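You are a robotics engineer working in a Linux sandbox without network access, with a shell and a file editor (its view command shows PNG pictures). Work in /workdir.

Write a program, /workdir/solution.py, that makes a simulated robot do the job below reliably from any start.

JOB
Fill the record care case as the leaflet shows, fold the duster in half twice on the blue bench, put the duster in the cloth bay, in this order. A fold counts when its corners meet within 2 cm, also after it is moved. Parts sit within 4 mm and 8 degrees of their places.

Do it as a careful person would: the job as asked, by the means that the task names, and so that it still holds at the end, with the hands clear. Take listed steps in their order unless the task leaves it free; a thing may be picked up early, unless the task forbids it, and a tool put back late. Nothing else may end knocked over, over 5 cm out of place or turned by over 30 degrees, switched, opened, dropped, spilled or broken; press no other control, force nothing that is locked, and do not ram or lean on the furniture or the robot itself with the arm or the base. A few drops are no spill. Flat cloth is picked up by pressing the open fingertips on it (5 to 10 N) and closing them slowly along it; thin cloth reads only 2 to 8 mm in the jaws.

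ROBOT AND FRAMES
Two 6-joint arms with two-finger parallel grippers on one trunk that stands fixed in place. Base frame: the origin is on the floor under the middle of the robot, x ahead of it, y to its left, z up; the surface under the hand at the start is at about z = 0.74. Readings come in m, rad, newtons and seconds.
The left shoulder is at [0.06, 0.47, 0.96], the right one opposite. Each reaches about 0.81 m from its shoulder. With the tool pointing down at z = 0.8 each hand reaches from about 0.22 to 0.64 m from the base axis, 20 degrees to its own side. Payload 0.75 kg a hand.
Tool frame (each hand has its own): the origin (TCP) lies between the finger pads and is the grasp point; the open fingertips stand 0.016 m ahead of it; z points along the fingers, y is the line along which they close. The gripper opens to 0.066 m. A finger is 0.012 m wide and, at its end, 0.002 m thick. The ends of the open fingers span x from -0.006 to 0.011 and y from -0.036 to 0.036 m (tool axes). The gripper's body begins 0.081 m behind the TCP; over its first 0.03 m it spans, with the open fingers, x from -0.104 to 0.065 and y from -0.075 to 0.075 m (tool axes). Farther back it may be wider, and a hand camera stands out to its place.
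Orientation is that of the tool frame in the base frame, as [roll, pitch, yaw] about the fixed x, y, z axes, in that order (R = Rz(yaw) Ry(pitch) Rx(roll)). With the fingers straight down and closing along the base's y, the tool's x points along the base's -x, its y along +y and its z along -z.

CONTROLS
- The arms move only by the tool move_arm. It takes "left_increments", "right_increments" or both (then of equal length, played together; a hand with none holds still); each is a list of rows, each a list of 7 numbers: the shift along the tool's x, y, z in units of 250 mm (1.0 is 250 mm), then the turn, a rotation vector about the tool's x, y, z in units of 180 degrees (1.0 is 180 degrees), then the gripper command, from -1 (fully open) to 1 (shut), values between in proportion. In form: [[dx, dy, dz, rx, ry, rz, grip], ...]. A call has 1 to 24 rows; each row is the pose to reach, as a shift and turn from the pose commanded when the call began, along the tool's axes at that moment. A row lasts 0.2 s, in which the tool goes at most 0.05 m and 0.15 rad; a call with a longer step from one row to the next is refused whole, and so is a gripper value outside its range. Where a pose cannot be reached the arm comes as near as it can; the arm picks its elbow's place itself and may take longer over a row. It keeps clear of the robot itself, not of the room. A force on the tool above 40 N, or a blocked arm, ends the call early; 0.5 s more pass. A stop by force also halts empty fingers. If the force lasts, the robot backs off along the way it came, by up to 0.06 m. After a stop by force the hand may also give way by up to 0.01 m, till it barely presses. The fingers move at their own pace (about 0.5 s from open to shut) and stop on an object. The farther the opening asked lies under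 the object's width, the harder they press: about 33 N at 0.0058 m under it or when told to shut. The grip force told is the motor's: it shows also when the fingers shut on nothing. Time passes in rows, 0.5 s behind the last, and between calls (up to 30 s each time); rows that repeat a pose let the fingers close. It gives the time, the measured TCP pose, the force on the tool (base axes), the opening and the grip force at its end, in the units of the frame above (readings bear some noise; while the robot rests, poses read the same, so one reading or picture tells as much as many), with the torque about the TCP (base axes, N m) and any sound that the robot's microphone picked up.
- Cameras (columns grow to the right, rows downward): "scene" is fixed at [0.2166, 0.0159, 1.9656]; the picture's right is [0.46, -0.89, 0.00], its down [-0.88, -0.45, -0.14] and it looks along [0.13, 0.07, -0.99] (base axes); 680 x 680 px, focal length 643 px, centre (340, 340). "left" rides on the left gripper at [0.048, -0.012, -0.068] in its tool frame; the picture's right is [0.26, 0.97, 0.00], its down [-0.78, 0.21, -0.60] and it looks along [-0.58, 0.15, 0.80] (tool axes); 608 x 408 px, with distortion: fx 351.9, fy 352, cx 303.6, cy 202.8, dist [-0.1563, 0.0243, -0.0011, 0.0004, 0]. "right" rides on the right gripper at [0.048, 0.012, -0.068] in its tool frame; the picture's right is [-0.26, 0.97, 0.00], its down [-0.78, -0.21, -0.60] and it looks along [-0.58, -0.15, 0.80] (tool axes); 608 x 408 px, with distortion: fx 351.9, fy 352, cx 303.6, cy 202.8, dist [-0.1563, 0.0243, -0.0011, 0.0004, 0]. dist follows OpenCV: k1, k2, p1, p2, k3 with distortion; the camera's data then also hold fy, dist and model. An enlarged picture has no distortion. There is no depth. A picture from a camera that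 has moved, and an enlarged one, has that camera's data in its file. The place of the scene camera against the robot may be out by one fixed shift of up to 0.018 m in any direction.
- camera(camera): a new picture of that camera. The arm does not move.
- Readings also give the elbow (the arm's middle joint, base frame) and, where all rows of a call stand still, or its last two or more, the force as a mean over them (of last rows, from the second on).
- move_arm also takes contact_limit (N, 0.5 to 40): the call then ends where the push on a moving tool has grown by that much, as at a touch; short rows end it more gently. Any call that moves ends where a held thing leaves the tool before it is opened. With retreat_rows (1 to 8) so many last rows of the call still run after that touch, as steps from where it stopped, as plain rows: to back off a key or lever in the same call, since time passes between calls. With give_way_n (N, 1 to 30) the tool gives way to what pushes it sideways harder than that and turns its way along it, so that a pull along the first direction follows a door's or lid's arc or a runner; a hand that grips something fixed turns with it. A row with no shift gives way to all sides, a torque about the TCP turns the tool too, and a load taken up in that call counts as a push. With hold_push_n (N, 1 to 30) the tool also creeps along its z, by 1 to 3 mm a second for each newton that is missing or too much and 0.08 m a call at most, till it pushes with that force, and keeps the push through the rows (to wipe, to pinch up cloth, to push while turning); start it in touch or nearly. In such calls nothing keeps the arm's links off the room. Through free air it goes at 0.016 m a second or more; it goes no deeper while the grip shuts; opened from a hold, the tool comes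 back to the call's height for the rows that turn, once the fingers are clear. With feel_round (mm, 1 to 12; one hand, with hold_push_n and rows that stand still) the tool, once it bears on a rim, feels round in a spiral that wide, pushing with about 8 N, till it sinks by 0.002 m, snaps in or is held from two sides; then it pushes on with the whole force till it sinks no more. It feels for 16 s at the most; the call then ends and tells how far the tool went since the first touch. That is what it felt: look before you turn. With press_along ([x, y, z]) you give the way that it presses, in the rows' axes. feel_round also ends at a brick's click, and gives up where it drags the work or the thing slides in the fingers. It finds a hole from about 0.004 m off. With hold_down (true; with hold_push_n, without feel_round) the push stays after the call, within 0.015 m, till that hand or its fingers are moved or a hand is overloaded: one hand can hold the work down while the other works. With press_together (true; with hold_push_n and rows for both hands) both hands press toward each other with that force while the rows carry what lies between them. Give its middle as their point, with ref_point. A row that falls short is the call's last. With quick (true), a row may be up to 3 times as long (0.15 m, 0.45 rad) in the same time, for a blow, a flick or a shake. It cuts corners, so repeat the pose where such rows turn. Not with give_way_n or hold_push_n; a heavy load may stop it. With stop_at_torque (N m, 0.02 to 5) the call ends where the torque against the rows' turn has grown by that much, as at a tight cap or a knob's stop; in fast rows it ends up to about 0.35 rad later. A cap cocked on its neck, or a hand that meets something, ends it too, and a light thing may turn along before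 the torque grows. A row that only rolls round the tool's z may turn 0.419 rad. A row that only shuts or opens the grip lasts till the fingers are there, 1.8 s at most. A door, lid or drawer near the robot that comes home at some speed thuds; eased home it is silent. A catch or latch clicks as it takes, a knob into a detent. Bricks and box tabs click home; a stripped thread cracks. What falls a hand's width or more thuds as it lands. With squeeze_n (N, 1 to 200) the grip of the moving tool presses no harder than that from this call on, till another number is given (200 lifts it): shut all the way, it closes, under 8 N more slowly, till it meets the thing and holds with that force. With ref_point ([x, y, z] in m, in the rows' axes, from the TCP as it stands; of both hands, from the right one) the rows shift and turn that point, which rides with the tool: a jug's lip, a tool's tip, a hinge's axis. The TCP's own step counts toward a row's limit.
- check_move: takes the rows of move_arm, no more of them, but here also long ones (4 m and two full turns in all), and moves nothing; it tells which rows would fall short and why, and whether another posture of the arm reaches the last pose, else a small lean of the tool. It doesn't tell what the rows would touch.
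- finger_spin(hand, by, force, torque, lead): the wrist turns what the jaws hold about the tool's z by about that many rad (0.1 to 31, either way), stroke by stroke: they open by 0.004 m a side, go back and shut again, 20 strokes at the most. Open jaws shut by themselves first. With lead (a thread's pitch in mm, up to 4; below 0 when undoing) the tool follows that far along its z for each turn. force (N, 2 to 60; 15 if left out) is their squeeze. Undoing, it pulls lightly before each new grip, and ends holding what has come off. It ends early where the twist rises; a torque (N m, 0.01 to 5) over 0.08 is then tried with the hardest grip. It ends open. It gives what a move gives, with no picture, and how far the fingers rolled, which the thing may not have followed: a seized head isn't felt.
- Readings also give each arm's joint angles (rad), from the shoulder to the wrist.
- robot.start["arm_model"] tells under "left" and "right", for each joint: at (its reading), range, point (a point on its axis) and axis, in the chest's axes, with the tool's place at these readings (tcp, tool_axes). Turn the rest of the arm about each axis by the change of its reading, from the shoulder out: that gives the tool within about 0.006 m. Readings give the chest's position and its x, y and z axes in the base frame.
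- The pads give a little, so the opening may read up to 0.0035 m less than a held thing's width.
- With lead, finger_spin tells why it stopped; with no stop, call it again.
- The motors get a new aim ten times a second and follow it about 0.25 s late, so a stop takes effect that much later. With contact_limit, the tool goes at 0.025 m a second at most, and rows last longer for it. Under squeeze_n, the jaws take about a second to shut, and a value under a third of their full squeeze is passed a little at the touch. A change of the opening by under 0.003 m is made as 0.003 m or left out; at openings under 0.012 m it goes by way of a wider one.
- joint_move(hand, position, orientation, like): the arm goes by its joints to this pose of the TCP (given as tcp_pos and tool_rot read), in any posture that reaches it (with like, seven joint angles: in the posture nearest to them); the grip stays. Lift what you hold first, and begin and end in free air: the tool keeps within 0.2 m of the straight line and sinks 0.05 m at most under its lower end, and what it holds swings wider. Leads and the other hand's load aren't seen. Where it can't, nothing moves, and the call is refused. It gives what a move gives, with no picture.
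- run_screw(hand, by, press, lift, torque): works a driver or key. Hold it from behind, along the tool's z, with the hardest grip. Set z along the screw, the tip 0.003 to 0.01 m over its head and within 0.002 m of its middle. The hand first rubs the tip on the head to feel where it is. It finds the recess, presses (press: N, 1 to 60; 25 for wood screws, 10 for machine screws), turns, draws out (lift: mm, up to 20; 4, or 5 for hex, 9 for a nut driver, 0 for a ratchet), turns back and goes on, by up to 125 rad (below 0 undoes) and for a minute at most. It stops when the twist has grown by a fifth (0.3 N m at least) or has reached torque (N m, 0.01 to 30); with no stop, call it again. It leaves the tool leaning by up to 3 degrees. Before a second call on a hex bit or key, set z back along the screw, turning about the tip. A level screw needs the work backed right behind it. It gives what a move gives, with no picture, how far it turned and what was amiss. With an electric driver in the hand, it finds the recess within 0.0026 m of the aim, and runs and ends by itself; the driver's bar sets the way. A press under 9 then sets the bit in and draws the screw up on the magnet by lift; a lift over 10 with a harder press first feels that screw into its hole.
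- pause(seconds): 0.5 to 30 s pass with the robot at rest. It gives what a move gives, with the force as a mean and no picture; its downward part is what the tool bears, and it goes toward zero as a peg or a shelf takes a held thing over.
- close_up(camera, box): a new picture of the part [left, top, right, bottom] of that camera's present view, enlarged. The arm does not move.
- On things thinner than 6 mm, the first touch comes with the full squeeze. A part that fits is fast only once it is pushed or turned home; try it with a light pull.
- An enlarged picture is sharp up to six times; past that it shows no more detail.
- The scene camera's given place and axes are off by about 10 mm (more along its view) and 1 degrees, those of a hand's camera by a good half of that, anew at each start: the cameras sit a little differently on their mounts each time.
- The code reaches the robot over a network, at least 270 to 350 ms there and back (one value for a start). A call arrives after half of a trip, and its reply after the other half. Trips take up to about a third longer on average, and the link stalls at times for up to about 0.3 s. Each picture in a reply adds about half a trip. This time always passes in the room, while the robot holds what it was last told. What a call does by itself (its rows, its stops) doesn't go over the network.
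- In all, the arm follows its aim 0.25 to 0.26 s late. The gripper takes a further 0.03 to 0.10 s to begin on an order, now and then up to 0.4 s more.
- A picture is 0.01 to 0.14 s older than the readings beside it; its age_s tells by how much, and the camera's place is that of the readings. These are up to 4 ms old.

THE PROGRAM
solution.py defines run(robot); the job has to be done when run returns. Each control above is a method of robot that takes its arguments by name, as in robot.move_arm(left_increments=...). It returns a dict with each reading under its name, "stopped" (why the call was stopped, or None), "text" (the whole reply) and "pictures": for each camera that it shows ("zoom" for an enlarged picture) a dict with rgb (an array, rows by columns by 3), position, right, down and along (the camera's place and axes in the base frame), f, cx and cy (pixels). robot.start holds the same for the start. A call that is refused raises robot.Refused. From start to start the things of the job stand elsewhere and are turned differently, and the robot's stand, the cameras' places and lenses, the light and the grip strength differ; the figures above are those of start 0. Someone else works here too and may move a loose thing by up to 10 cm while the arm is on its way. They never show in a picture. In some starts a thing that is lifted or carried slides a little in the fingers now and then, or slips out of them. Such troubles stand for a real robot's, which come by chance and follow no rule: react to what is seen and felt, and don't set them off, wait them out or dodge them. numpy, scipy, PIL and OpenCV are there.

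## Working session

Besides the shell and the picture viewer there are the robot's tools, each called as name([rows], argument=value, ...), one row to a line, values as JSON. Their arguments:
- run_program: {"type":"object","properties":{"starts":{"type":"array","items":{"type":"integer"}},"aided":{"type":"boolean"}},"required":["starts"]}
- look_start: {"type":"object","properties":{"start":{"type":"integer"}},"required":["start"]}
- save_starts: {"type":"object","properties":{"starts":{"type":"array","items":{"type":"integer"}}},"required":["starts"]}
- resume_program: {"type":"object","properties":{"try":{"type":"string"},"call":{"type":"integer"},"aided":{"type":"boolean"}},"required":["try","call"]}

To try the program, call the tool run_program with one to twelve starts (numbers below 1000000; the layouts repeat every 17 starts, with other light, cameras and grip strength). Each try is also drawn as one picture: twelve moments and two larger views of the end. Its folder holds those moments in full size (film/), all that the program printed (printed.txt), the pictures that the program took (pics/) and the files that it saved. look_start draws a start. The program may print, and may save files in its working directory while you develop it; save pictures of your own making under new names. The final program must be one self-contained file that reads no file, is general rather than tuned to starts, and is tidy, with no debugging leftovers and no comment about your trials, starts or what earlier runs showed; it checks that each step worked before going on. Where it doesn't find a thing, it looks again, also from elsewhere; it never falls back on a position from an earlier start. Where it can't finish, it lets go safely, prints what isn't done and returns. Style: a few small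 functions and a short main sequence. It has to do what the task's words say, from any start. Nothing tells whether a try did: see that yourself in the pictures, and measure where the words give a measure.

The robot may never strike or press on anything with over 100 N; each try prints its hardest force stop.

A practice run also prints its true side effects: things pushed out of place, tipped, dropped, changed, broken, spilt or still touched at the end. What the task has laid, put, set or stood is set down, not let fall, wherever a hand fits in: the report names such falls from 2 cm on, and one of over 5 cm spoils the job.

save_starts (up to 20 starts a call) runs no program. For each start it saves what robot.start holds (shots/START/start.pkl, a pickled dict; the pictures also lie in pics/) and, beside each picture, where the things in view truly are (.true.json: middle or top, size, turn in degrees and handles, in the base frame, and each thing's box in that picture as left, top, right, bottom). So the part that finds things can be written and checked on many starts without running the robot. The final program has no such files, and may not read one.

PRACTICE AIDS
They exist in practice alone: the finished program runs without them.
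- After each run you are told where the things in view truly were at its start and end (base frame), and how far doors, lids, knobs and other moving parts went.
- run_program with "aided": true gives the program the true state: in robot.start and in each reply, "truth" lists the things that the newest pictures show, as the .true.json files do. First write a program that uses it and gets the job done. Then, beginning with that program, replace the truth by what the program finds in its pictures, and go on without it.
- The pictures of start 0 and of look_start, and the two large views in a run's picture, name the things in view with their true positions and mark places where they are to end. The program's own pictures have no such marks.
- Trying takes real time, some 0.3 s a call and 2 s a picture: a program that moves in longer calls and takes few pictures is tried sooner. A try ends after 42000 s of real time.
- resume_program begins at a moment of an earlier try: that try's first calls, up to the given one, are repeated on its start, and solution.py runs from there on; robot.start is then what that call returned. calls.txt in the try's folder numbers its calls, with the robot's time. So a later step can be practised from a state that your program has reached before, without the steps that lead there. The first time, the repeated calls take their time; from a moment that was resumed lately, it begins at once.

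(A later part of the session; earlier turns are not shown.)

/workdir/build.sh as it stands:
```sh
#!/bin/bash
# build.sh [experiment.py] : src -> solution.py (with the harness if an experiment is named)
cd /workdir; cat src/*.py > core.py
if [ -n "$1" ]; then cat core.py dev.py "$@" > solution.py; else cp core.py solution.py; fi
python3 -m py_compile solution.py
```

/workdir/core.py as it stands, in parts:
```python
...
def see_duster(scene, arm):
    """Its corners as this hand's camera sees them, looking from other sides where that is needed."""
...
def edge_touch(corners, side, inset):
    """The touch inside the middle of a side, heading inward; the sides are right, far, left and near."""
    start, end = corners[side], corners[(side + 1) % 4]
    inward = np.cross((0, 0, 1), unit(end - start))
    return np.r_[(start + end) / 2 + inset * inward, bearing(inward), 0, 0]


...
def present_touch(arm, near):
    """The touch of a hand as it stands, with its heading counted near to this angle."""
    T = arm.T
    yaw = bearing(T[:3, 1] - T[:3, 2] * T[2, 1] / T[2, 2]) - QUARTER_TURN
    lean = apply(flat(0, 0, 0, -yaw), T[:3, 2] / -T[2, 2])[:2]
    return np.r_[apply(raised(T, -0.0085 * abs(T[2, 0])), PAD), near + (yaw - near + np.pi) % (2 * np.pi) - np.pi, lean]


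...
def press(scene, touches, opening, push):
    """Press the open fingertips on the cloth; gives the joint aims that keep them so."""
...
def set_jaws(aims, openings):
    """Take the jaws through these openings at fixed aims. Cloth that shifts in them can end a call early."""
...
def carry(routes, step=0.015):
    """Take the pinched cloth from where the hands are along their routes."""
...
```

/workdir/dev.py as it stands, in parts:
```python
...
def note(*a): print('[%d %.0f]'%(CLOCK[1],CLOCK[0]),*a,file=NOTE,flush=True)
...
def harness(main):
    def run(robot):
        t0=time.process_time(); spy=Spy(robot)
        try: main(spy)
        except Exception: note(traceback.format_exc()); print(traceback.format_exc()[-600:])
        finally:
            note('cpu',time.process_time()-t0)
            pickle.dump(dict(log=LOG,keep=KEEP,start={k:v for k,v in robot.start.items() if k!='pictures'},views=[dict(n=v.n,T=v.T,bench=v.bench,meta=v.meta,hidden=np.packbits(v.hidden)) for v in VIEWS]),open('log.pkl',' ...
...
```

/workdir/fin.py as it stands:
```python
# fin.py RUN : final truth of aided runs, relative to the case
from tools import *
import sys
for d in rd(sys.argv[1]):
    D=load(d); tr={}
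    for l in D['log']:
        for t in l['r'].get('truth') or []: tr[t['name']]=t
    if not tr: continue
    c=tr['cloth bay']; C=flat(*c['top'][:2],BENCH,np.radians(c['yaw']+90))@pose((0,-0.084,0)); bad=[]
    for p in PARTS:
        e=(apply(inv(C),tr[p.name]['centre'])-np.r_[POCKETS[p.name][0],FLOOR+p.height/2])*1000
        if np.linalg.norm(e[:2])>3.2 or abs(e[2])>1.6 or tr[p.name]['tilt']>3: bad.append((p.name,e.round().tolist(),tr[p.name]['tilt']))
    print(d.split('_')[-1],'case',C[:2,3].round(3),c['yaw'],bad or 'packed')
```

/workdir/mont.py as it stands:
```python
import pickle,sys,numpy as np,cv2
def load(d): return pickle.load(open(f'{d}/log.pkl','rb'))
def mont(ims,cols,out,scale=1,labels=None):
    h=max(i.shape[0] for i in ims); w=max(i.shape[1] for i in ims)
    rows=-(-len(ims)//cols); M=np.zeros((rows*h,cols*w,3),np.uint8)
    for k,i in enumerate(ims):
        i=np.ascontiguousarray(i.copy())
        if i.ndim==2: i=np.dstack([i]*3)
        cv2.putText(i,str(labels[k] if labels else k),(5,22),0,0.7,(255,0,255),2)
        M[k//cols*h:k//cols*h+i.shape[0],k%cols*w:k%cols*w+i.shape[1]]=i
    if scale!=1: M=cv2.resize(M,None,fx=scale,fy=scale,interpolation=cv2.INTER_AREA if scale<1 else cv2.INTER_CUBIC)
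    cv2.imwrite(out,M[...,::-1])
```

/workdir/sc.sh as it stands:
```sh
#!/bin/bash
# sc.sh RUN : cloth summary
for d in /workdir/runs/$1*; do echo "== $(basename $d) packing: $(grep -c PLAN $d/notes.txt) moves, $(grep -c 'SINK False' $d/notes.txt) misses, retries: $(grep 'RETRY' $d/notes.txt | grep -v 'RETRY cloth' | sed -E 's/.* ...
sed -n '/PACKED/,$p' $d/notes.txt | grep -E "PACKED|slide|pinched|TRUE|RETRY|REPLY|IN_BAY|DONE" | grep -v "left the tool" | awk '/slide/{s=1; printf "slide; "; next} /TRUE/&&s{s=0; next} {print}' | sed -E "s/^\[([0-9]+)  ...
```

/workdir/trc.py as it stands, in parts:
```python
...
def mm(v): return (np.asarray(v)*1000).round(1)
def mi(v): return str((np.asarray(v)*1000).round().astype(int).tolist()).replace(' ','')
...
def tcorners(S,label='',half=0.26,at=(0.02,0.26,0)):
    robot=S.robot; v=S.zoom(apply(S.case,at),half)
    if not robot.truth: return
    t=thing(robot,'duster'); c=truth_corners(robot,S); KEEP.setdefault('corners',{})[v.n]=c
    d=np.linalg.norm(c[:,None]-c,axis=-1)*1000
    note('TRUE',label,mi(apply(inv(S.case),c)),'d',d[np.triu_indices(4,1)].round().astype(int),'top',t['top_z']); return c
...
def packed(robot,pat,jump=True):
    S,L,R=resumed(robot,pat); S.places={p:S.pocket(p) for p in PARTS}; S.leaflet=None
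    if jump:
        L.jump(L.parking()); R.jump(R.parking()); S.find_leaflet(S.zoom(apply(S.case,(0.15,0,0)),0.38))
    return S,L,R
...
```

run_program(starts=[9,10,11,12,7,13,14,15,16], aided=true)

```text
start 9: the program ran to its end; ended at 1145 s after 424 calls; force stops 0; side effects: none; picture: runs/070_start9/film.png
truly, at the start (base frame, m): wash bottle middle [0.633, -0.164, 0.788], turned -69.0 degrees; stylus fluid bottle middle [0.695, -0.207, 0.771], turned -76.0 degrees; stylus brush middle [0.576, -0.209, 0.761], turned -60.0 degrees; record weight middle [0.642, -0.058, 0.762], turned -104.0 degrees; single adapter middle [0.543, -0.126, 0.754], turned -114.0 degrees; bubble level middle [0.549, -0.278, 0.753], turned -62.0 degrees; record brush middle [0.564, 0.064, 0.755], turned -78.0 degrees; spare stylus pod middle [0.644, -0.343, 0.756], turned -113.0 degrees; duster middle [0.47, 0.271, 0.742], its own corners [[0.301, 0.39, 0.741], [0.341, 0.115, 0.741], [0.637, 0.146, 0.741], [0.594, 0.438, 0.741]], 98% lying open; blue bench top [0.625, 0.1, 0.74], turned -90.0 degrees; cloth bay top [0.4, -0.071, 0.746], turned -90.0 degrees
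truly, at the end (base frame, m): wash bottle middle [0.466, -0.201, 0.794], turned -24.0 degrees; stylus fluid bottle middle [0.466, -0.257, 0.777], turned -29.0 degrees; stylus brush middle [0.466, -0.309, 0.767], turned 1.0 degrees; record weight middle [0.4, -0.205, 0.768], turned -43.0 degrees; single adapter middle [0.4, -0.264, 0.76], turned -54.0 degrees; bubble level middle [0.4, -0.313, 0.759], turned 29.0 degrees; record brush middle [0.334, -0.225, 0.761], turned -90.0 degrees; spare stylus pod middle [0.334, -0.308, 0.762], turned 91.0 degrees; duster middle [0.443, 0.169, 0.745], its own corners [[0.522, 0.28, 0.742], [0.32, 0.21, 0.741], [0.304, 0.201, 0.741], [0.521, 0.278, 0.741]], 43% lying open; blue bench top [0.625, 0.1, 0.74], turned -90.0 degrees; cloth bay top [0.4, -0.071, 0.746], turned -90.0 degrees
 (0.5, -0.25), 0.045, 16)
    ~~~~^^^^^^^^^^^^^^^^^^^^^^^^^^^^^^^^^^^^^^^^^^^^^^^^^^^^^^^^^^^^^^^^^^^
  File "solution.py", line 1470, in fold
    pinch(scene, touches, opening, push)
    ~~~~~^^^^^^^^^^^^^^^^^^^^^^^^^^^^^^^
  File "solution.py", line 1629, in g
    r=f(*a,**k)
  File "solution.py", line 1399, in pinch
    aims = press(scene, touches, opening, push)
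  File "solution.py", line 1629, in g
    r=f(*a,**k)
  File "solution.py", line 1355, in press
    raise Unfinished("there is no room for the hand at the duster")
<run_path>.Unfinished: there is no room for the hand at the duster

start 10: the program ran to its end; ended at 1147 s after 427 calls; force stops 0; side effects: none; picture: runs/070_start10/film.png
truly, at the start (base frame, m): wash bottle middle [0.626, -0.09, 0.788], turned -96.0 degrees; stylus fluid bottle middle [0.606, -0.249, 0.771], turned -94.0 degrees; stylus brush middle [0.486, -0.365, 0.761], turned -86.0 degrees; record weight middle [0.555, -0.09, 0.762], turned -82.0 degrees; single adapter middle [0.629, -0.156, 0.754], turned -88.0 degrees; bubble level middle [0.549, -0.235, 0.753], turned -74.0 degrees; record brush middle [0.542, 0.041, 0.755], turned -88.0 degrees; spare stylus pod middle [0.611, -0.318, 0.756], turned -96.0 degrees; duster middle [0.47, 0.271, 0.742], its own corners [[0.301, 0.39, 0.741], [0.341, 0.115, 0.741], [0.637, 0.146, 0.741], [0.594, 0.439, 0.741]], 98% lying open; blue bench top [0.625, 0.1, 0.74], turned -90.0 degrees; cloth bay top [0.4, -0.071, 0.746], turned -90.0 degrees; record care case middle [0.4, -0.155, 0.755], turned -90.0 degrees
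truly, at the end (base frame, m): wash bottle middle [0.467, -0.202, 0.794], turned -51.0 degrees; stylus fluid bottle middle [0.467, -0.256, 0.777], turned -108.0 degrees; stylus brush middle [0.466, -0.308, 0.767], turned -85.0 degrees; record weight middle [0.4, -0.204, 0.768], turned -52.0 degrees; single adapter middle [0.401, -0.263, 0.76], turned 153.0 degrees; bubble level middle [0.4, -0.312, 0.759], turned 16.0 degrees; record brush middle [0.335, -0.225, 0.761], turned -90.0 degrees; spare stylus pod middle [0.334, -0.309, 0.762], turned 1.0 degrees; duster middle [0.409, -0.087, 0.75], its own corners [[0.349, -0.012, 0.75], [0.327, -0.03, 0.747], [0.334, -0.015, 0.747], [0.352, -0.01, 0.75]], 26% lying open; blue bench top [0.625, 0.1, 0.74], turned -90.0 degrees; cloth bay top [0.4, -0.071, 0.746], turned -90.0 degrees

start 11: the program ran to its end; ended at 1020 s after 377 calls; force stops 0; side effects: none; picture: runs/070_start11/film.png
truly, at the start (base frame, m): wash bottle middle [0.615, -0.135, 0.788], turned -82.0 degrees; stylus fluid bottle middle [0.616, -0.207, 0.771], turned -72.0 degrees; stylus brush middle [0.572, -0.339, 0.761], turned -104.0 degrees; record weight middle [0.55, -0.083, 0.762], turned -79.0 degrees; single adapter middle [0.558, -0.165, 0.754], turned -93.0 degrees; bubble level middle [0.545, -0.278, 0.753], turned -67.0 degrees; record brush middle [0.564, 0.022, 0.755], turned -92.0 degrees; spare stylus pod middle [0.611, -0.286, 0.756], turned -49.0 degrees; duster middle [0.47, 0.271, 0.742], its own corners [[0.301, 0.39, 0.741], [0.341, 0.115, 0.741], [0.637, 0.146, 0.741], [0.594, 0.438, 0.741]], 98% lying open; blue bench top [0.625, 0.1, 0.74], turned -90.0 degrees; cloth bay top [0.4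, -0.071, 0.746], turned -90.0 degrees; record care case middle [0.4, -0.155, 0.755], turned -90.0 degrees; leaflet middle [0.796, -0.204, 0.873], turned -75.0 degrees
truly, at the end (base frame, m): wash bottle middle [0.464, -0.202, 0.794], turned -36.0 degrees; stylus fluid bottle middle [0.464, -0.257, 0.777], turned -117.0 degrees; stylus brush middle [0.465, -0.309, 0.767], turned -28.0 degrees; record weight middle [0.398, -0.205, 0.768], turned -32.0 degrees; single adapter middle [0.399, -0.264, 0.76], turned -47.0 degrees; bubble level middle [0.399, -0.314, 0.759], turned 8.0 degrees; record brush middle [0.333, -0.224, 0.761], turned -90.0 degrees; spare stylus pod middle [0.332, -0.31, 0.762], turned 1.0 degrees; duster middle [0.445, 0.165, 0.744], its own corners [[0.522, 0.279, 0.742], [0.31, 0.207, 0.741], [0.309, 0.207, 0.741], [0.523, 0.276, 0.741]], 45% lying open; blue bench top [0.625, 0.1, 0.74], turned -90.0 degrees; cloth bay top [0.398, -0.071, 0.746], turned -90.0 degrees
 (0.5, -0.25), 0.045, 16)
    ~~~~^^^^^^^^^^^^^^^^^^^^^^^^^^^^^^^^^^^^^^^^^^^^^^^^^^^^^^^^^^^^^^^^^^^
  File "solution.py", line 1470, in fold
    pinch(scene, touches, opening, push)
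    ~~~~~^^^^^^^^^^^^^^^^^^^^^^^^^^^^^^^
  File "solution.py", line 1629, in g
    r=f(*a,**k)
  File "solution.py", line 1399, in pinch
    aims = press(scene, touches, opening, push)
  File "solution.py", line 1629, in g
    r=f(*a,**k)
  File "solution.py", line 1355, in press
    raise Unfinished("there is no room for the hand at the duster")
<run_path>.Unfinished: there is no room for the hand at the duster

start 12: the program ran to its end; ended at 853 s after 328 calls; force stops 0; side effects: none; picture: runs/070_start12/film.png
truly, at the start (base frame, m): wash bottle middle [0.63, -0.158, 0.788], turned -56.0 degrees; stylus fluid bottle middle [0.603, -0.237, 0.771], turned -107.0 degrees; stylus brush middle [0.643, -0.224, 0.761], turned -90.0 degrees; record weight middle [0.63, -0.063, 0.762], turned -98.0 degrees; single adapter middle [0.547, -0.183, 0.754], turned -65.0 degrees; bubble level middle [0.534, -0.263, 0.753], turned -95.0 degrees; record brush middle [0.571, 0.073, 0.755], turned -97.0 degrees; spare stylus pod middle [0.634, -0.31, 0.756], turned -86.0 degrees; duster middle [0.47, 0.271, 0.742], its own corners [[0.301, 0.39, 0.741], [0.341, 0.115, 0.741], [0.637, 0.146, 0.741], [0.594, 0.439, 0.741]], 98% lying open; blue bench top [0.625, 0.1, 0.74], turned -90.0 degrees; cloth bay top [0.4, -0.071, 0.746], turned -90.0 degrees; record care case middle [0.4, -0.155, 0.755], turned -90.0 degrees
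truly, at the end (base frame, m): wash bottle middle [0.467, -0.201, 0.794], turned -11.0 degrees; stylus fluid bottle middle [0.466, -0.256, 0.777], turned -136.0 degrees; stylus brush middle [0.465, -0.309, 0.767], turned -29.0 degrees; record weight middle [0.399, -0.203, 0.768], turned -53.0 degrees; single adapter middle [0.4, -0.263, 0.76], turned 9.0 degrees; bubble level middle [0.399, -0.313, 0.759], turned -5.0 degrees; record brush middle [0.334, -0.224, 0.761], turned -90.0 degrees; spare stylus pod middle [0.334, -0.308, 0.762], turned 1.0 degrees; duster middle [0.427, 0.178, 0.743], its own corners [[0.518, 0.289, 0.742], [0.296, 0.224, 0.741], [0.28, 0.216, 0.741], [0.525, 0.288, 0.741]], 48% lying open; blue bench top [0.625, 0.1, 0.74], turned -90.0 degrees; cloth bay top [0.4, -0.071, 0.746], turned -90.0 degrees
 (0.5, -0.25), 0.045, 16)
    ~~~~^^^^^^^^^^^^^^^^^^^^^^^^^^^^^^^^^^^^^^^^^^^^^^^^^^^^^^^^^^^^^^^^^^^
  File "solution.py", line 1470, in fold
    pinch(scene, touches, opening, push)
    ~~~~~^^^^^^^^^^^^^^^^^^^^^^^^^^^^^^^
  File "solution.py", line 1629, in g
    r=f(*a,**k)
  File "solution.py", line 1399, in pinch
    aims = press(scene, touches, opening, push)
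  File "solution.py", line 1629, in g
    r=f(*a,**k)
  File "solution.py", line 1355, in press
    raise Unfinished("there is no room for the hand at the duster")
<run_path>.Unfinished: there is no room for the hand at the duster

start 7: the program ran to its end; ended at 1045 s after 401 calls; force stops 0; side effects: none; picture: runs/070_start7/film.png
truly, at the start (base frame, m): wash bottle middle [0.683, -0.301, 0.788], turned -70.0 degrees; stylus fluid bottle middle [0.623, -0.301, 0.771], turned -59.0 degrees; stylus brush middle [0.65, -0.492, 0.761], turned -99.0 degrees; record weight middle [0.635, -0.212, 0.762], turned -78.0 degrees; single adapter middle [0.541, -0.311, 0.754], turned -95.0 degrees; bubble level middle [0.613, -0.451, 0.753], turned -89.0 degrees; record brush middle [0.543, -0.22, 0.755], turned -88.0 degrees; spare stylus pod middle [0.684, -0.413, 0.756], turned -61.0 degrees; duster middle [0.47, 0.071, 0.742], its own corners [[0.301, 0.19, 0.741], [0.341, -0.085, 0.741], [0.637, -0.054, 0.741], [0.594, 0.238, 0.741]], 98% lying open; blue bench top [0.625, -0.1, 0.74], turned -90.0 degrees; cloth bay top [0.4, -0.271, 0.746], turned -90.0 degrees; record care case middle [0.4, -0.355, 0.755], turned -90.0 degrees
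truly, at the end (base frame, m): wash bottle middle [0.466, -0.4, 0.794], turned -130.0 degrees; stylus fluid bottle middle [0.467, -0.456, 0.777], turned -89.0 degrees; stylus brush middle [0.467, -0.508, 0.767], turned 171.0 degrees; record weight middle [0.4, -0.405, 0.768], turned 12.0 degrees; single adapter middle [0.401, -0.463, 0.76], turned -156.0 degrees; bubble level middle [0.401, -0.512, 0.759], turned -149.0 degrees; record brush middle [0.334, -0.424, 0.761], turned 90.0 degrees; spare stylus pod middle [0.335, -0.508, 0.762], turned 1.0 degrees; duster middle [0.455, 0.162, 0.746], its own corners [[0.502, 0.28, 0.742], [0.343, 0.207, 0.741], [0.33, 0.201, 0.741], [0.502, 0.278, 0.741]], 42% lying open; blue bench top [0.625, -0.1, 0.74], turned -90.0 degrees; cloth bay top [0.4, -0.271, 0.746], turned -90.0 degrees
 (0.5, -0.25), 0.045, 16)
    ~~~~^^^^^^^^^^^^^^^^^^^^^^^^^^^^^^^^^^^^^^^^^^^^^^^^^^^^^^^^^^^^^^^^^^^
  File "solution.py", line 1470, in fold
    pinch(scene, touches, opening, push)
    ~~~~~^^^^^^^^^^^^^^^^^^^^^^^^^^^^^^^
  File "solution.py", line 1629, in g
    r=f(*a,**k)
  File "solution.py", line 1399, in pinch
    aims = press(scene, touches, opening, push)
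  File "solution.py", line 1629, in g
    r=f(*a,**k)
  File "solution.py", line 1355, in press
    raise Unfinished("there is no room for the hand at the duster")
<run_path>.Unfinished: there is no room for the hand at the duster

start 13: the program ran to its end; ended at 1060 s after 396 calls; force stops 0; side effects: none; picture: runs/070_start13/film.png
truly, at the start (base frame, m): wash bottle middle [0.638, -0.093, 0.788], turned -111.0 degrees; stylus fluid bottle middle [0.619, -0.221, 0.771], turned -73.0 degrees; stylus brush middle [0.531, -0.366, 0.761], turned -85.0 degrees; record weight middle [0.562, -0.07, 0.762], turned -89.0 degrees; single adapter middle [0.554, -0.191, 0.754], turned -86.0 degrees; bubble level middle [0.539, -0.275, 0.753], turned -87.0 degrees; record brush middle [0.565, 0.021, 0.755], turned -96.0 degrees; spare stylus pod middle [0.663, -0.292, 0.756], turned -109.0 degrees; duster middle [0.47, 0.271, 0.742], its own corners [[0.301, 0.39, 0.741], [0.341, 0.115, 0.741], [0.637, 0.146, 0.741], [0.594, 0.439, 0.741]], 98% lying open; blue bench top [0.625, 0.1, 0.74], turned -90.0 degrees; cloth bay top [0.4, -0.071, 0.746], turned -90.0 degrees; record care case middle [0.4, -0.155, 0.755], turned -90.0 degrees
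truly, at the end (base frame, m): wash bottle middle [0.467, -0.201, 0.794], turned -37.0 degrees; stylus fluid bottle middle [0.468, -0.256, 0.777], turned -118.0 degrees; stylus brush middle [0.466, -0.309, 0.767], turned 35.0 degrees; record weight middle [0.401, -0.203, 0.768], turned -59.0 degrees; single adapter middle [0.401, -0.264, 0.76], turned 19.0 degrees; bubble level middle [0.4, -0.313, 0.759], turned 3.0 degrees; record brush middle [0.335, -0.225, 0.761], turned 90.0 degrees; spare stylus pod middle [0.334, -0.308, 0.762], turned -180.0 degrees; duster middle [0.439, 0.177, 0.746], its own corners [[0.518, 0.281, 0.742], [0.315, 0.225, 0.742], [0.301, 0.218, 0.741], [0.533, 0.275, 0.741]], 42% lying open; blue bench top [0.625, 0.1, 0.74], turned -90.0 degrees; cloth bay top [0.4, -0.071, 0.746], turned -90.0 degrees
 (0.5, -0.25), 0.045, 16)
    ~~~~^^^^^^^^^^^^^^^^^^^^^^^^^^^^^^^^^^^^^^^^^^^^^^^^^^^^^^^^^^^^^^^^^^^
  File "solution.py", line 1470, in fold
    pinch(scene, touches, opening, push)
    ~~~~~^^^^^^^^^^^^^^^^^^^^^^^^^^^^^^^
  File "solution.py", line 1629, in g
    r=f(*a,**k)
  File "solution.py", line 1399, in pinch
    aims = press(scene, touches, opening, push)
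  File "solution.py", line 1629, in g
    r=f(*a,**k)
  File "solution.py", line 1355, in press
    raise Unfinished("there is no room for the hand at the duster")
<run_path>.Unfinished: there is no room for the hand at the duster

start 14: the program ran to its end; ended at 1020 s after 389 calls; force stops 0; side effects: none; picture: runs/070_start14/film.png
truly, at the start (base frame, m): wash bottle middle [0.625, -0.059, 0.788], turned -72.0 degrees; stylus fluid bottle middle [0.605, -0.256, 0.771], turned -117.0 degrees; stylus brush middle [0.532, -0.353, 0.761], turned -94.0 degrees; record weight middle [0.547, -0.085, 0.762], turned -90.0 degrees; single adapter middle [0.579, -0.169, 0.754], turned -84.0 degrees; bubble level middle [0.556, -0.246, 0.753], turned -100.0 degrees; record brush middle [0.548, 0.013, 0.755], turned -105.0 degrees; spare stylus pod middle [0.615, -0.315, 0.756], turned -105.0 degrees; duster middle [0.47, 0.271, 0.742], its own corners [[0.301, 0.39, 0.741], [0.341, 0.115, 0.741], [0.637, 0.146, 0.741], [0.594, 0.438, 0.741]], 98% lying open; blue bench top [0.625, 0.1, 0.74], turned -90.0 degrees; cloth bay top [0.4, -0.071, 0.746], turned -90.0 degrees; record care case middle [0.4, -0.155, 0.755], turned -90.0 degrees
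truly, at the end (base frame, m): wash bottle middle [0.465, -0.201, 0.794], turned 34.0 degrees; stylus fluid bottle middle [0.467, -0.256, 0.777], turned -147.0 degrees; stylus brush middle [0.467, -0.308, 0.767], turned 11.0 degrees; record weight middle [0.4, -0.203, 0.768], turned -59.0 degrees; single adapter middle [0.4, -0.263, 0.76], turned -23.0 degrees; bubble level middle [0.4, -0.312, 0.759], turned 5.0 degrees; record brush middle [0.333, -0.225, 0.761], turned -90.0 degrees; spare stylus pod middle [0.335, -0.308, 0.762], turned -90.0 degrees; duster middle [0.433, 0.169, 0.742], its own corners [[0.535, 0.28, 0.742], [0.286, 0.209, 0.742], [0.287, 0.209, 0.741], [0.536, 0.278, 0.741]], 49% lying open; blue bench top [0.625, 0.1, 0.74], turned -90.0 degrees; cloth bay top [0.4, -0.071, 0.746], turned -90.0 degrees
 (0.5, -0.25), 0.045, 16)
    ~~~~^^^^^^^^^^^^^^^^^^^^^^^^^^^^^^^^^^^^^^^^^^^^^^^^^^^^^^^^^^^^^^^^^^^
  File "solution.py", line 1470, in fold
    pinch(scene, touches, opening, push)
    ~~~~~^^^^^^^^^^^^^^^^^^^^^^^^^^^^^^^
  File "solution.py", line 1629, in g
    r=f(*a,**k)
  File "solution.py", line 1399, in pinch
    aims = press(scene, touches, opening, push)
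  File "solution.py", line 1629, in g
    r=f(*a,**k)
  File "solution.py", line 1355, in press
    raise Unfinished("there is no room for the hand at the duster")
<run_path>.Unfinished: there is no room for the hand at the duster

start 15: the program ran to its end; ended at 1064 s after 399 calls; force stops 0; side effects: none; picture: runs/070_start15/film.png
truly, at the start (base frame, m): wash bottle middle [0.535, -0.074, 0.788], turned -87.0 degrees; stylus fluid bottle middle [0.601, -0.242, 0.771], turned -55.0 degrees; stylus brush middle [0.53, -0.347, 0.761], turned -104.0 degrees; record weight middle [0.599, -0.072, 0.762], turned -87.0 degrees; single adapter middle [0.55, -0.168, 0.754], turned -98.0 degrees; bubble level middle [0.639, -0.189, 0.753], turned -92.0 degrees; record brush middle [0.595, 0.032, 0.755], turned -62.0 degrees; spare stylus pod middle [0.613, -0.309, 0.756], turned -64.0 degrees; duster middle [0.47, 0.271, 0.742], its own corners [[0.301, 0.39, 0.741], [0.341, 0.115, 0.741], [0.637, 0.146, 0.741], [0.594, 0.438, 0.741]], 98% lying open; blue bench top [0.625, 0.1, 0.74], turned -90.0 degrees; cloth bay top [0.4, -0.071, 0.746], turned -90.0 degrees; record care case middle [0.4, -0.155, 0.755], turned -90.0 degrees
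truly, at the end (base frame, m): wash bottle middle [0.465, -0.201, 0.794], turned -102.0 degrees; stylus fluid bottle middle [0.467, -0.256, 0.777], turned -70.0 degrees; stylus brush middle [0.467, -0.308, 0.767], turned 1.0 degrees; record weight middle [0.401, -0.204, 0.768], turned -56.0 degrees; single adapter middle [0.401, -0.263, 0.76], turned -22.0 degrees; bubble level middle [0.401, -0.312, 0.759], turned 133.0 degrees; record brush middle [0.334, -0.224, 0.761], turned -90.0 degrees; spare stylus pod middle [0.334, -0.309, 0.762], turned 0.0 degrees; duster middle [0.418, -0.085, 0.751], its own corners [[0.337, -0.011, 0.748], [0.337, -0.043, 0.747], [0.343, -0.03, 0.747], [0.364, 0.005, 0.748]], 27% lying open; blue bench top [0.625, 0.1, 0.74], turned -90.0 degrees; cloth bay top [0.4, -0.071, 0.746], turned -90.0 degrees

start 16: the program ran to its end; ended at 1052 s after 383 calls; force stops 0; side effects: none; picture: runs/070_start16/film.png
truly, at the start (base frame, m): wash bottle middle [0.649, -0.144, 0.788], turned -81.0 degrees; stylus fluid bottle middle [0.598, -0.219, 0.771], turned -103.0 degrees; stylus brush middle [0.595, -0.339, 0.761], turned -55.0 degrees; record weight middle [0.63, -0.061, 0.762], turned -107.0 degrees; single adapter middle [0.55, -0.141, 0.754], turned -84.0 degrees; bubble level middle [0.562, -0.269, 0.753], turned -77.0 degrees; record brush middle [0.574, 0.05, 0.755], turned -65.0 degrees; spare stylus pod middle [0.635, -0.287, 0.756], turned -115.0 degrees; duster middle [0.47, 0.271, 0.742], its own corners [[0.301, 0.39, 0.741], [0.341, 0.115, 0.741], [0.637, 0.146, 0.741], [0.594, 0.439, 0.741]], 98% lying open; blue bench top [0.625, 0.1, 0.74], turned -90.0 degrees; cloth bay top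 [0.4, -0.071, 0.746], turned -90.0 degrees; record care case middle [0.4, -0.155, 0.755], turned -90.0 degrees; leaflet middle [0.79, -0.204, 0.873], turned -88.0 degrees
truly, at the end (base frame, m): wash bottle middle [0.465, -0.201, 0.794], turned -22.0 degrees; stylus fluid bottle middle [0.466, -0.256, 0.777], turned -119.0 degrees; stylus brush middle [0.467, -0.309, 0.767], turned 33.0 degrees; record weight middle [0.399, -0.204, 0.768], turned -78.0 degrees; single adapter middle [0.399, -0.264, 0.76], turned -39.0 degrees; bubble level middle [0.4, -0.312, 0.759], turned -18.0 degrees; record brush middle [0.334, -0.224, 0.761], turned -90.0 degrees; spare stylus pod middle [0.335, -0.308, 0.762], turned 91.0 degrees; duster middle [0.408, -0.074, 0.751], its own corners [[0.348, 0.008, 0.752], [0.326, -0.026, 0.747], [0.363, 0.015, 0.747], [0.351, 0.013, 0.747]], 26% lying open; blue bench top [0.625, 0.1, 0.74], turned -90.0 degrees; cloth bay top [0.4, -0.071, 0.746], turned -90.0 degrees
```

```bash
cd /workdir && sed -i 's/print(traceback.format_exc()\[-600:\])/print(traceback.format_exc().splitlines()[-1][:150])/' dev.py && sed -i 's/grep -E "PACKED|slide|pinched|TRUE|RETRY|REPLY|IN_BAY|DONE"/grep -E "^\\[.*(PACKED|slide|pinched|TRUE|RETRY|REPLY|IN_BAY|DONE)"/' sc.sh; ./sc.sh 070; python3 fin.py 070 | grep -v packed; sed -n '/PACKED/,$p' runs/070_start9/notes.txt | grep "^\[" | cut -c1-170
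```

```text
== 070_start10 packing: 10 moves, 4 misses, retries: 
245 PACKED;slide; [286 748] pinched [r 1.7 l 1.7];299 released [299 299 1 4 299 298] top 0.755;328 RETRY cloth Retrythe duster is not in the jaws [0.0042 0.0];337 released [259 262 2 4 258 260] top 0.765;366 pinched [r 2.2 l 1.7];379 released [116 14 5 105 112 13] top 0.772;411 pinched [r 2.5];421 released [29 16 4 17 32 19] top 0.783;427 END [29 16 4 17 32 19] top 0.783;427 IN_BAY True;427 DONE;
== 070_start11 packing: 10 moves, 1 misses, retries: 
225 PACKED;slide; [268 718] pinched [r 1.6 l 1.8];281 released [299 296 2 4 300 297] top 0.753;313 RETRY cloth Retrythe duster is not in the jaws [0.003 0.0];323 released [260 261 2 1 259 260] top 0.766;355 RETRY cloth Retrythe duster is not in the jaws [0.0021 0.0];365 released [224 225 3 1 224 225] top 0.776;
<run_path>.Unfinished: there is no room for the hand at the duster
== 070_start12 packing: 10 moves, 0 misses, retries: 
218 PACKED;slide; [261 675] pinched [r 1.9 l 1.9];274 released [299 298 1 5 299 298] top 0.754;306 RETRY cloth Retrythe duster is not in the jaws [0.0021 0.0];316 released [231 249 7 18 238 255] top 0.77;
<run_path>.Unfinished: there is no room for the hand at the duster
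== 070_start13 packing: 11 moves, 1 misses, retries: rb 'the record brush is not where it was');
247 PACKED;slide; [291 768] pinched [r 1.8 l 2.1];304 released [299 297 2 3 300 298] top 0.753;335 RETRY cloth Retrythe duster is not in the jaws [0.0028 0.0];344 released [256 259 2 4 256 260] top 0.768;375 RETRY cloth Retrythe duster is not in the jaws [0.0024 0.0];384 released [211 226 16 16 224 239] top 0.779;
<run_path>.Unfinished: there is no room for the hand at the duster
== 070_start14 packing: 12 moves, 5 misses, retries: rb 'the record brush is not where it was');
279 PACKED;slide; [323 836] pinched [r 1.6 l 1.9];336 released [298 296 2 2 300 298] top 0.752;367 RETRY cloth Retrythe duster is not in the jaws [0.0026 0.0];377 released [259 258 2 1 259 258] top 0.768;
<run_path>.Unfinished: there is no room for the hand at the duster
== 070_start15 packing: 11 moves, 3 misses, retries: 
253 PACKED;slide; [298 771] pinched [r 1.7 l 2.0];311 released [298 296 3 4 301 298] top 0.754;342 pinched [r 1.7 l 2.8];355 released [30 21 29 13 47 34] top 0.769;383 pinched [r 2.8];393 released [32 20 31 14 55 41] top 0.776;399 END [32 20 31 14 55 41] top 0.776;399 IN_BAY True;399 DONE;
== 070_start16 packing: 10 moves, 1 misses, retries: 
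224 PACKED;slide; slide; [281 757] pinched [r 1.5 l 1.9];294 released [297 303 4 28 293 299] top 0.755;326 pinched [r 1.9 l 2.2];339 released [44 29 7 26 41 24] top 0.769;367 pinched [r 2.2];377 released [41 17 8 55 46 12] top 0.773;383 END [41 17 8 55 46 12] top 0.773;383 IN_BAY True;383 DONE;
== 070_start7 packing: 10 moves, 1 misses, retries: rb 'the record brush is not where it was');
214 PACKED;slide; [256 676] pinched [r 1.8 l 1.8];269 released [298 300 2 3 296 298] top 0.753;299 RETRY cloth Retrythe duster is not in the jaws [0.0029 0.0];308 released [253 260 1 6 252 259] top 0.766;339 RETRY cloth Retrythe duster is not in the jaws [0.0024 0.0];349 released [213 223 2 10 211 221] top 0.776;379 RETRY cloth Retrythe duster is not in the jaws [0.0022 0.0];389 released [175 189 2 14 174 188] top 0.788;
<run_path>.Unfinished: there is no room for the hand at the duster
== 070_start9 packing: 13 moves, 2 misses, retries: ssp 'the jaws missed the spare stylus pod');
276 PACKED;slide; [319 857] pinched [r 1.8 l 1.8];332 released [300 300 2 1 298 299] top 0.753;361 RETRY cloth Retrythe duster is not in the jaws [0.0038 0.0];370 released [263 264 2 2 261 263] top 0.766;402 RETRY cloth Retrythe duster is not in the jaws [0.0024 0.0];412 released [214 232 2 18 212 230] top 0.777;
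<run_path>.Unfinished: there is no room for the hand at the duster
[276 740] PACKED
[282 755] see l [[-59,271],[237,301],[198,591],[-99,546]] spans [[298,300],[277,292]] off [[0,-1],[0,-1],[0,0],[-4,2]]
[282 755] slide [85,326,0] -1.46 -> [27,266,0] -1.57
[285 767] pressed [('l', '[1,-1,1]', [-7.0, 7.0, 9.0])]
[287 773]   move [-0.4  0.1  0.6] z 57.7 F [-1.9  0.5 -2.5]
[290 780] TRUE released [[-103,531,1],[-119,233,1],[178,221,1],[190,517,1]] d [298 418 293 297 420 296] top 0.743
[296 796] see l [[-121,232],[175,221],[191,517],[-102,532]] spans [[296,293],[300,296]] off [[-1,-1],[2,1],[3,0],[-1,0]]
[302 815] see r [[-121,233],[175,222],[189,516],[-102,531]] spans [[296,292],[299,295]] off [[-1,0],[2,0],[3,-1],[1,1]]
[306 833] pressed [('r', '[3,3,2]', [5.0, 4.0, 13.0]), ('l', '[2,0,1]', [-8.0, 3.0, 21.0])]
[315 851] REPLY move_arm stopped in row 1 (right hand): the held thing left the tool; the commanded pose is now the measured one
[319 857] pinched [('r', 1.8), ('l', 1.8)]
[326 878]   move [-0.9 -0.7  1.5] z 66.5 F [ 8.2 -7.8 -1.2]
[327 881]   move [-0.5  1.5  4.9] z 72.7 F [ 1.5  3.6 -0.9]
[332 898] TRUE released [[159,413,2],[-136,361,2],[-136,360,1],[158,412,1]] d [300 300   2   1 298 299] top 0.753
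[338 915] see l [[-110,217],[183,266],[159,413],[-137,364]] spans [[297,300],[149,149]] off [[0,0],[1,-3],[1,-4],[-1,-1]]
[344 934] see r [[-112,227],[183,268],[159,412],[-136,365]] spans [[297,299],[140,147]] off [[0,1],[1,-4],[1,-5],[-1,0]]
[348 953] pressed [('r', '[3,5,5]', [-13.0, -17.0, 29.0]), ('l', '[1,-2,0]', [-11.0, 7.0, 28.0])]
[354 964] REPLY move_arm stopped in row 1 (left hand): the held thing left the tool; the commanded pose is now the measured one
[361 979] RETRY cloth Retry('the duster is not in the jaws') [0.0038, 0.0]
[365 986]   move [-0.9  0.8 -2.9] z 60.9 F [ 3.3 -0.9 -1.4]
[366 989]   move [-1.5 -1.5 -4.2] z 59.5 F [ 9.5 11.6 -1.6]
[370 1004] TRUE released [[140,427,2],[-113,357,2],[-115,357,1],[139,426,1]] d [263 264   2   2 261 263] top 0.766
[376 1020] see l [[-81,210],[188,282],[142,422],[-115,356]] spans [[279,265],[150,147]] off [[-2,5],[2,1],[0,1],[-3,4]]
[382 1039] see r [[-81,211],[188,283],[141,424],[-115,357]] spans [[279,265],[150,148]] off [[-1,3],[2,0],[0,0],[-2,2]]
[387 1059] pressed [('r', '[4,5,7]', [-7.0, -10.0, 30.0]), ('l', '[1,0,0]', [-9.0, 8.0, 32.0])]
[390 1064] REPLY move_arm stopped in row 1 (left hand): the held thing left the tool; the commanded pose is now the measured one
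[394 1070] REPLY move_arm stopped in row 1 (left hand): the held thing left the tool; the commanded pose is now the measured one
[398 1076] REPLY move_arm stopped in row 1 (left hand): the held thing left the tool; the commanded pose is now the measured one
[402 1082] RETRY cloth Retry('the duster is not in the jaws') [0.0024, 0.0]
[406 1091]   move [-1.4  0.7 -2.8] z 60.3 F [ 3.1 -0.5 -1.1]
[407 1094]   move [-0.3 -1.4 -4.2] z 66.2 F [-5.6 -5.3  0. ]
[412 1110] TRUE released [[122,435,2],[-80,365,1],[-96,356,1],[121,433,1]] d [214 232   2  18 212 230] top 0.777
[418 1127] see l [[-58,211],[195,293],[129,423],[-96,353]] spans [[266,235],[147,147]] off [[-7,12],[16,12],[0,3],[-8,10]]
[424 1145] see r [[-58,216],[196,290],[126,429],[-96,354]] spans [[265,234],[143,156]] off [[-4,6],[16,11],[0,2],[-5,4]]
[424 1145] Traceback (most recent call last):
[424 1145] cpu 28.593091351
```

```bash
cd /workdir && cat > e43.py <<'EOF'
def watch(S,L,R,touches,opening,push,every=2):
    aims=press(S,touches,opening,push)
    for k,g in enumerate(np.linspace(opening,0,11)[1:].tolist()+[0]):
        set_jaws(aims,[g]); note(mm(g),[(mm(a.opening).item(),mi(present_touch(a,0)[:3]-touches[a][:3]),a.force.round().tolist()) for a in (L,R) if a in touches])
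        if k%every==0 or k>7: S.robot.close_up(camera='left',box=[190,20,430,200])
    try: carry({arm: [present_touch(arm, touch[3]) + (0, 0, 0.01, 0, 0, 0)] for arm, touch in touches.items()}, 0.004)
    except Retry as e: note(e)
    S.robot.close_up(camera='left',box=[190,20,430,200]); note(L.opening,R.opening)
def main(robot):
    S,L,R=packed(robot,'070_start9'); c=see_duster(S,L)
    touches = {R: edge_touch(see_duster(S, R), 0, 0.012), L: edge_touch(c, 2, 0.012)}
    touches[L][3] = touches[R][3]; touches[R][4], touches[L][4] = 0.5,-0.25
    watch(S,L,R,touches,0.045,16); tcorners(S)
run=harness(main)
EOF
./build.sh trc.py e43.py
```

```text
(no output)
```

resume_program(try="070_start9", call=332, aided=true)

```text
start 9: the program ran to its end; ended at 983 s after 43 calls; force stops 0; side effects: rk cloth is still touched; picture: runs/071_start9/film.png
truly, at the start (base frame, m): wash bottle middle [0.633, -0.164, 0.788], turned -69.0 degrees; stylus fluid bottle middle [0.695, -0.207, 0.771], turned -76.0 degrees; stylus brush middle [0.576, -0.209, 0.761], turned -60.0 degrees; record weight middle [0.642, -0.058, 0.762], turned -104.0 degrees; single adapter middle [0.543, -0.126, 0.754], turned -114.0 degrees; bubble level middle [0.549, -0.278, 0.753], turned -62.0 degrees; record brush middle [0.564, 0.064, 0.755], turned -78.0 degrees; spare stylus pod middle [0.644, -0.343, 0.756], turned -113.0 degrees; duster middle [0.47, 0.271, 0.742], its own corners [[0.301, 0.39, 0.741], [0.341, 0.115, 0.741], [0.637, 0.146, 0.741], [0.594, 0.438, 0.741]], 98% lying open; blue bench top [0.625, 0.1, 0.74], turned -90.0 degrees; cloth bay top [0.4, -0.071, 0.746], turned -90.0 degrees
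truly, at the end (base frame, m): wash bottle middle [0.466, -0.201, 0.794], turned -24.0 degrees; stylus fluid bottle middle [0.466, -0.257, 0.777], turned -29.0 degrees; stylus brush middle [0.466, -0.309, 0.767], turned 1.0 degrees; record weight middle [0.4, -0.205, 0.768], turned -43.0 degrees; single adapter middle [0.4, -0.264, 0.76], turned -54.0 degrees; bubble level middle [0.4, -0.313, 0.759], turned 29.0 degrees; record brush middle [0.334, -0.225, 0.761], turned -90.0 degrees; duster middle [0.429, 0.172, 0.743], its own corners [[0.512, 0.289, 0.741], [0.285, 0.209, 0.741], [0.285, 0.208, 0.741], [0.531, 0.282, 0.741]], 47% lying open; blue bench top [0.625, 0.1, 0.74], turned -90.0 degrees; cloth bay top [0.4, -0.071, 0.746], turned -90.0 degrees; record care case middle [0.4, -0.155, 0.755], turned -90.0 degrees; leaflet middle [0.85, -0.003, 0.873], turned -84.0 degrees
```

```bash
cd /workdir && cat > cl.sh <<'EOF'
#!/bin/bash
# cl.sh N cols scale [run] : notes + montage of the last N pictures of the newest run
d=$(ls -d runs/${4:-}* | tail -1); echo $d; grep -v "  move\|cpu" $d/notes.txt | sed 's/move_arm stopped in row . //; s/; the commanded.*//' | cut -c1-170
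python3 - $d $1 $2 $3 <<'P'
import sys,cv2,glob,os
from mont import mont
fs=sorted(glob.glob(sys.argv[1]+'/pics/*.png'),key=lambda f:int(os.path.basename(f).split('_')[0]))[-int(sys.argv[2]):]
ims=[cv2.imread(f)[...,::-1] for f in fs]; ims=[cv2.resize(im,(300*im.shape[1]//im.shape[0],300),interpolation=cv2.INTER_AREA) for im in ims]
mont(ims,int(sys.argv[3]),'v/a.png',labels=[os.path.basename(f)[:3] for f in fs],scale=float(sys.argv[4]))
P
EOF
chmod +x cl.sh; ./cl.sh 9 3 1
```

```text
runs/071_start9
[9 918] see l [[-110,217],[183,266],[159,412],[-137,363]] spans [[297,300],[149,148]] off [[0,1],[1,-2],[1,-3],[-1,0]]
[15 937] see r [[-112,227],[183,268],[159,413],[-136,365]] spans [[297,299],[140,147]] off [[0,0],[0,-4],[0,-5],[-1,-1]]
[19 956] pressed [('r', '[3,5,5]', [-2.0, -5.0, 26.0]), ('l', '[2,-1,0]', [-6.0, 5.0, 27.0])]
[20 957] 40.5 [(38.8, '[3,-1,0]', [-10.0, 5.0, 25.0]), (40.3, '[2,6,5]', [-12.0, -16.0, 27.0])]
[22 959] 36.0 [(34.7, '[3,-2,0]', [-5.0, 4.0, 27.0]), (36.0, '[1,7,4]', [-8.0, -10.0, 26.0])]
[23 960] 31.5 [(30.4, '[4,-2,0]', [-5.0, 3.0, 26.0]), (31.1, '[1,8,4]', [-13.0, -14.0, 24.0])]
[25 962] 27.0 [(26.2, '[4,-2,0]', [-7.0, 5.0, 25.0]), (25.2, '[0,8,4]', [-13.0, -15.0, 25.0])]
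[26 964] REPLY (left hand): the held thing left the tool
[27 965] 22.5 [(21.0, '[5,-3,0]', [-4.0, 4.0, 28.0]), (21.3, '[1,9,3]', [-4.0, -5.0, 29.0])]
[29 967] 18.0 [(17.8, '[5,-3,0]', [-3.0, 2.0, 32.0]), (16.4, '[0,10,3]', [6.0, 8.0, 28.0])]
[30 969] REPLY (left hand): the held thing left the tool
[31 970] 13.5 [(12.3, '[5,-4,0]', [-1.0, -1.0, 27.0]), (12.9, '[-1,10,3]', [4.0, 8.0, 21.0])]
[33 973] REPLY (left hand): the held thing left the tool
[34 974] 9.0 [(8.0, '[6,-4,0]', [2.0, -1.0, 28.0]), (8.0, '[-2,11,3]', [-9.0, -8.0, 25.0])]
[35 976] 4.5 [(3.5, '[6,-4,0]', [-1.0, 2.0, 26.0]), (4.6, '[-2,11,2]', [3.0, 5.0, 28.0])]
[37 978] 0.0 [(3.2, '[6,-4,0]', [1.0, 0.0, 28.0]), (0.0, '[-2,11,2]', [5.0, 7.0, 27.0])]
[39 979] 0 [(3.2, '[6,-4,0]', [2.0, 0.0, 29.0]), (0.0, '[-2,11,2]', [4.0, 6.0, 26.0])]
[41 982] the duster is not in the jaws
[42 982] 0.0032 0.0
[43 982] TRUE  [[112,444,1],[-115,364,1],[-115,363,1],[131,437,1]] d [241 241  20   1 257 257] top 0.766
```

View /workdir/v/a.png

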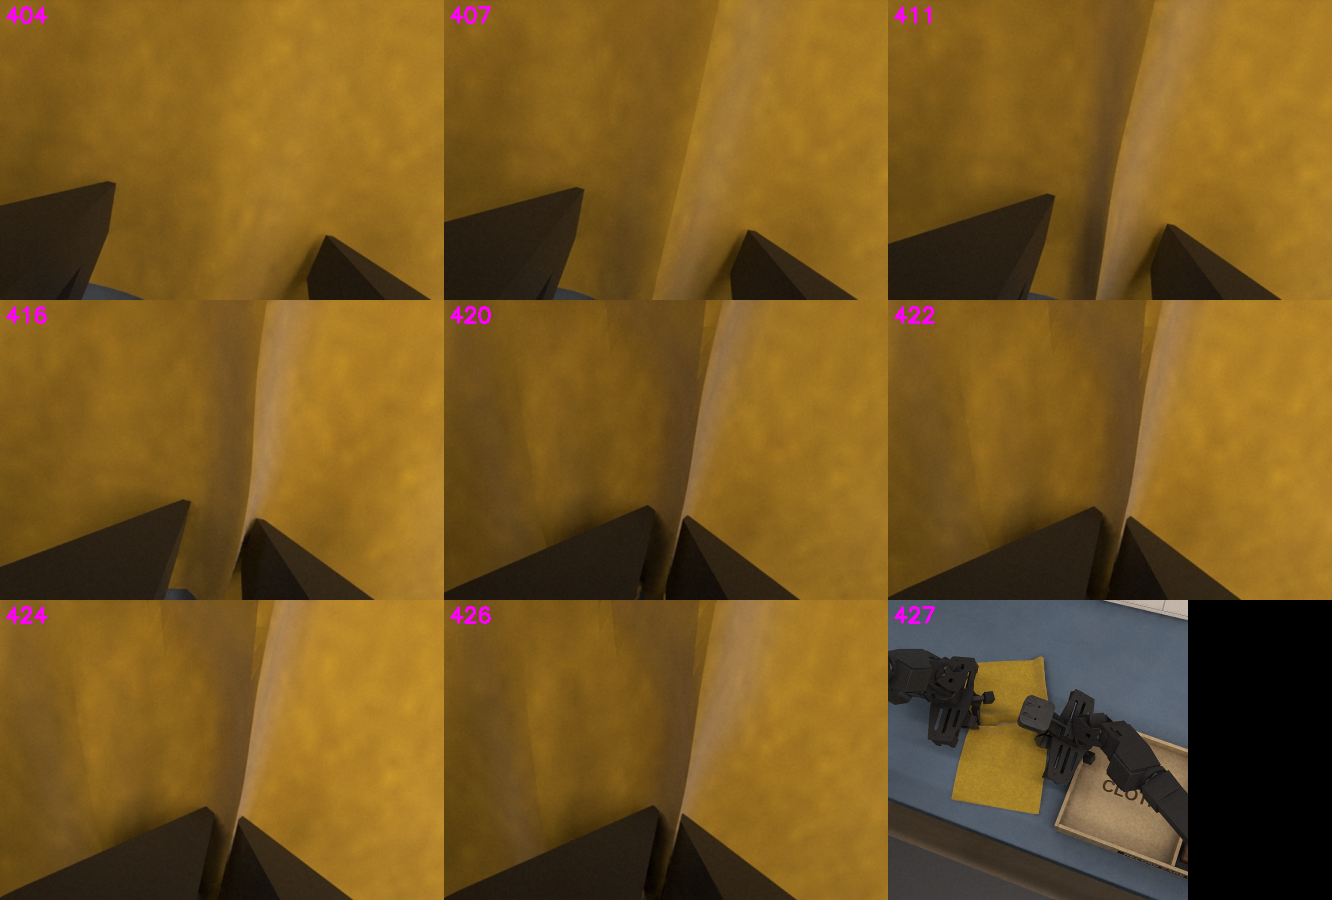

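```bash
cd /workdir; sed -i "s/S.robot.close_up(camera='left',box=\[190,20,430,200\])/S.robot.close_up(camera='right',box=[150,10,450,235])/g" e43.py && ./build.sh trc.py e43.py
```

```text
(no output)
```

resume_program(try="070_start9", call=332, aided=true)

```text
start 9: the program ran to its end; ended at 987 s after 40 calls; force stops 0; side effects: rk cloth is still touched; picture: runs/072_start9/film.png
truly, at the start (base frame, m): wash bottle middle [0.633, -0.164, 0.788], turned -69.0 degrees; stylus fluid bottle middle [0.695, -0.207, 0.771], turned -76.0 degrees; stylus brush middle [0.576, -0.209, 0.761], turned -60.0 degrees; record weight middle [0.642, -0.058, 0.762], turned -104.0 degrees; single adapter middle [0.543, -0.126, 0.754], turned -114.0 degrees; bubble level middle [0.549, -0.278, 0.753], turned -62.0 degrees; record brush middle [0.564, 0.064, 0.755], turned -78.0 degrees; spare stylus pod middle [0.644, -0.343, 0.756], turned -113.0 degrees; duster middle [0.47, 0.271, 0.742], its own corners [[0.301, 0.39, 0.741], [0.341, 0.115, 0.741], [0.637, 0.146, 0.741], [0.594, 0.438, 0.741]], 98% lying open; blue bench top [0.625, 0.1, 0.74], turned -90.0 degrees; cloth bay top [0.4, -0.071, 0.746], turned -90.0 degrees
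truly, at the end (base frame, m): wash bottle middle [0.466, -0.201, 0.794], turned -24.0 degrees; stylus fluid bottle middle [0.466, -0.257, 0.777], turned -29.0 degrees; stylus brush middle [0.466, -0.309, 0.767], turned 1.0 degrees; record weight middle [0.4, -0.205, 0.768], turned -43.0 degrees; single adapter middle [0.4, -0.264, 0.76], turned -54.0 degrees; bubble level middle [0.4, -0.313, 0.759], turned 29.0 degrees; record brush middle [0.334, -0.225, 0.761], turned -90.0 degrees; duster middle [0.43, 0.172, 0.744], its own corners [[0.515, 0.288, 0.742], [0.288, 0.211, 0.741], [0.287, 0.209, 0.741], [0.531, 0.284, 0.741]], 48% lying open; blue bench top [0.625, 0.1, 0.74], turned -90.0 degrees; cloth bay top [0.4, -0.071, 0.746], turned -90.0 degrees; record care case middle [0.4, -0.155, 0.755], turned -90.0 degrees; leaflet middle [0.85, -0.003, 0.873], turned -84.0 degrees
```

```bash
cd /workdir && ./cl.sh 9 3 0.9 | tail -4
```

```text
[36 983] 0 [(2.8, '[6,-2,0]', [-4.0, 3.0, 23.0]), (0.0, '[-1,9,2]', [4.0, 7.0, 24.0])]
[38 986] the duster is not in the jaws
[39 986] 0.0028 0.0
[40 986] TRUE  [[115,443,2],[-112,366,1],[-113,364,1],[131,439,1]] d [240 241  17   2 254 255] top 0.769
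```

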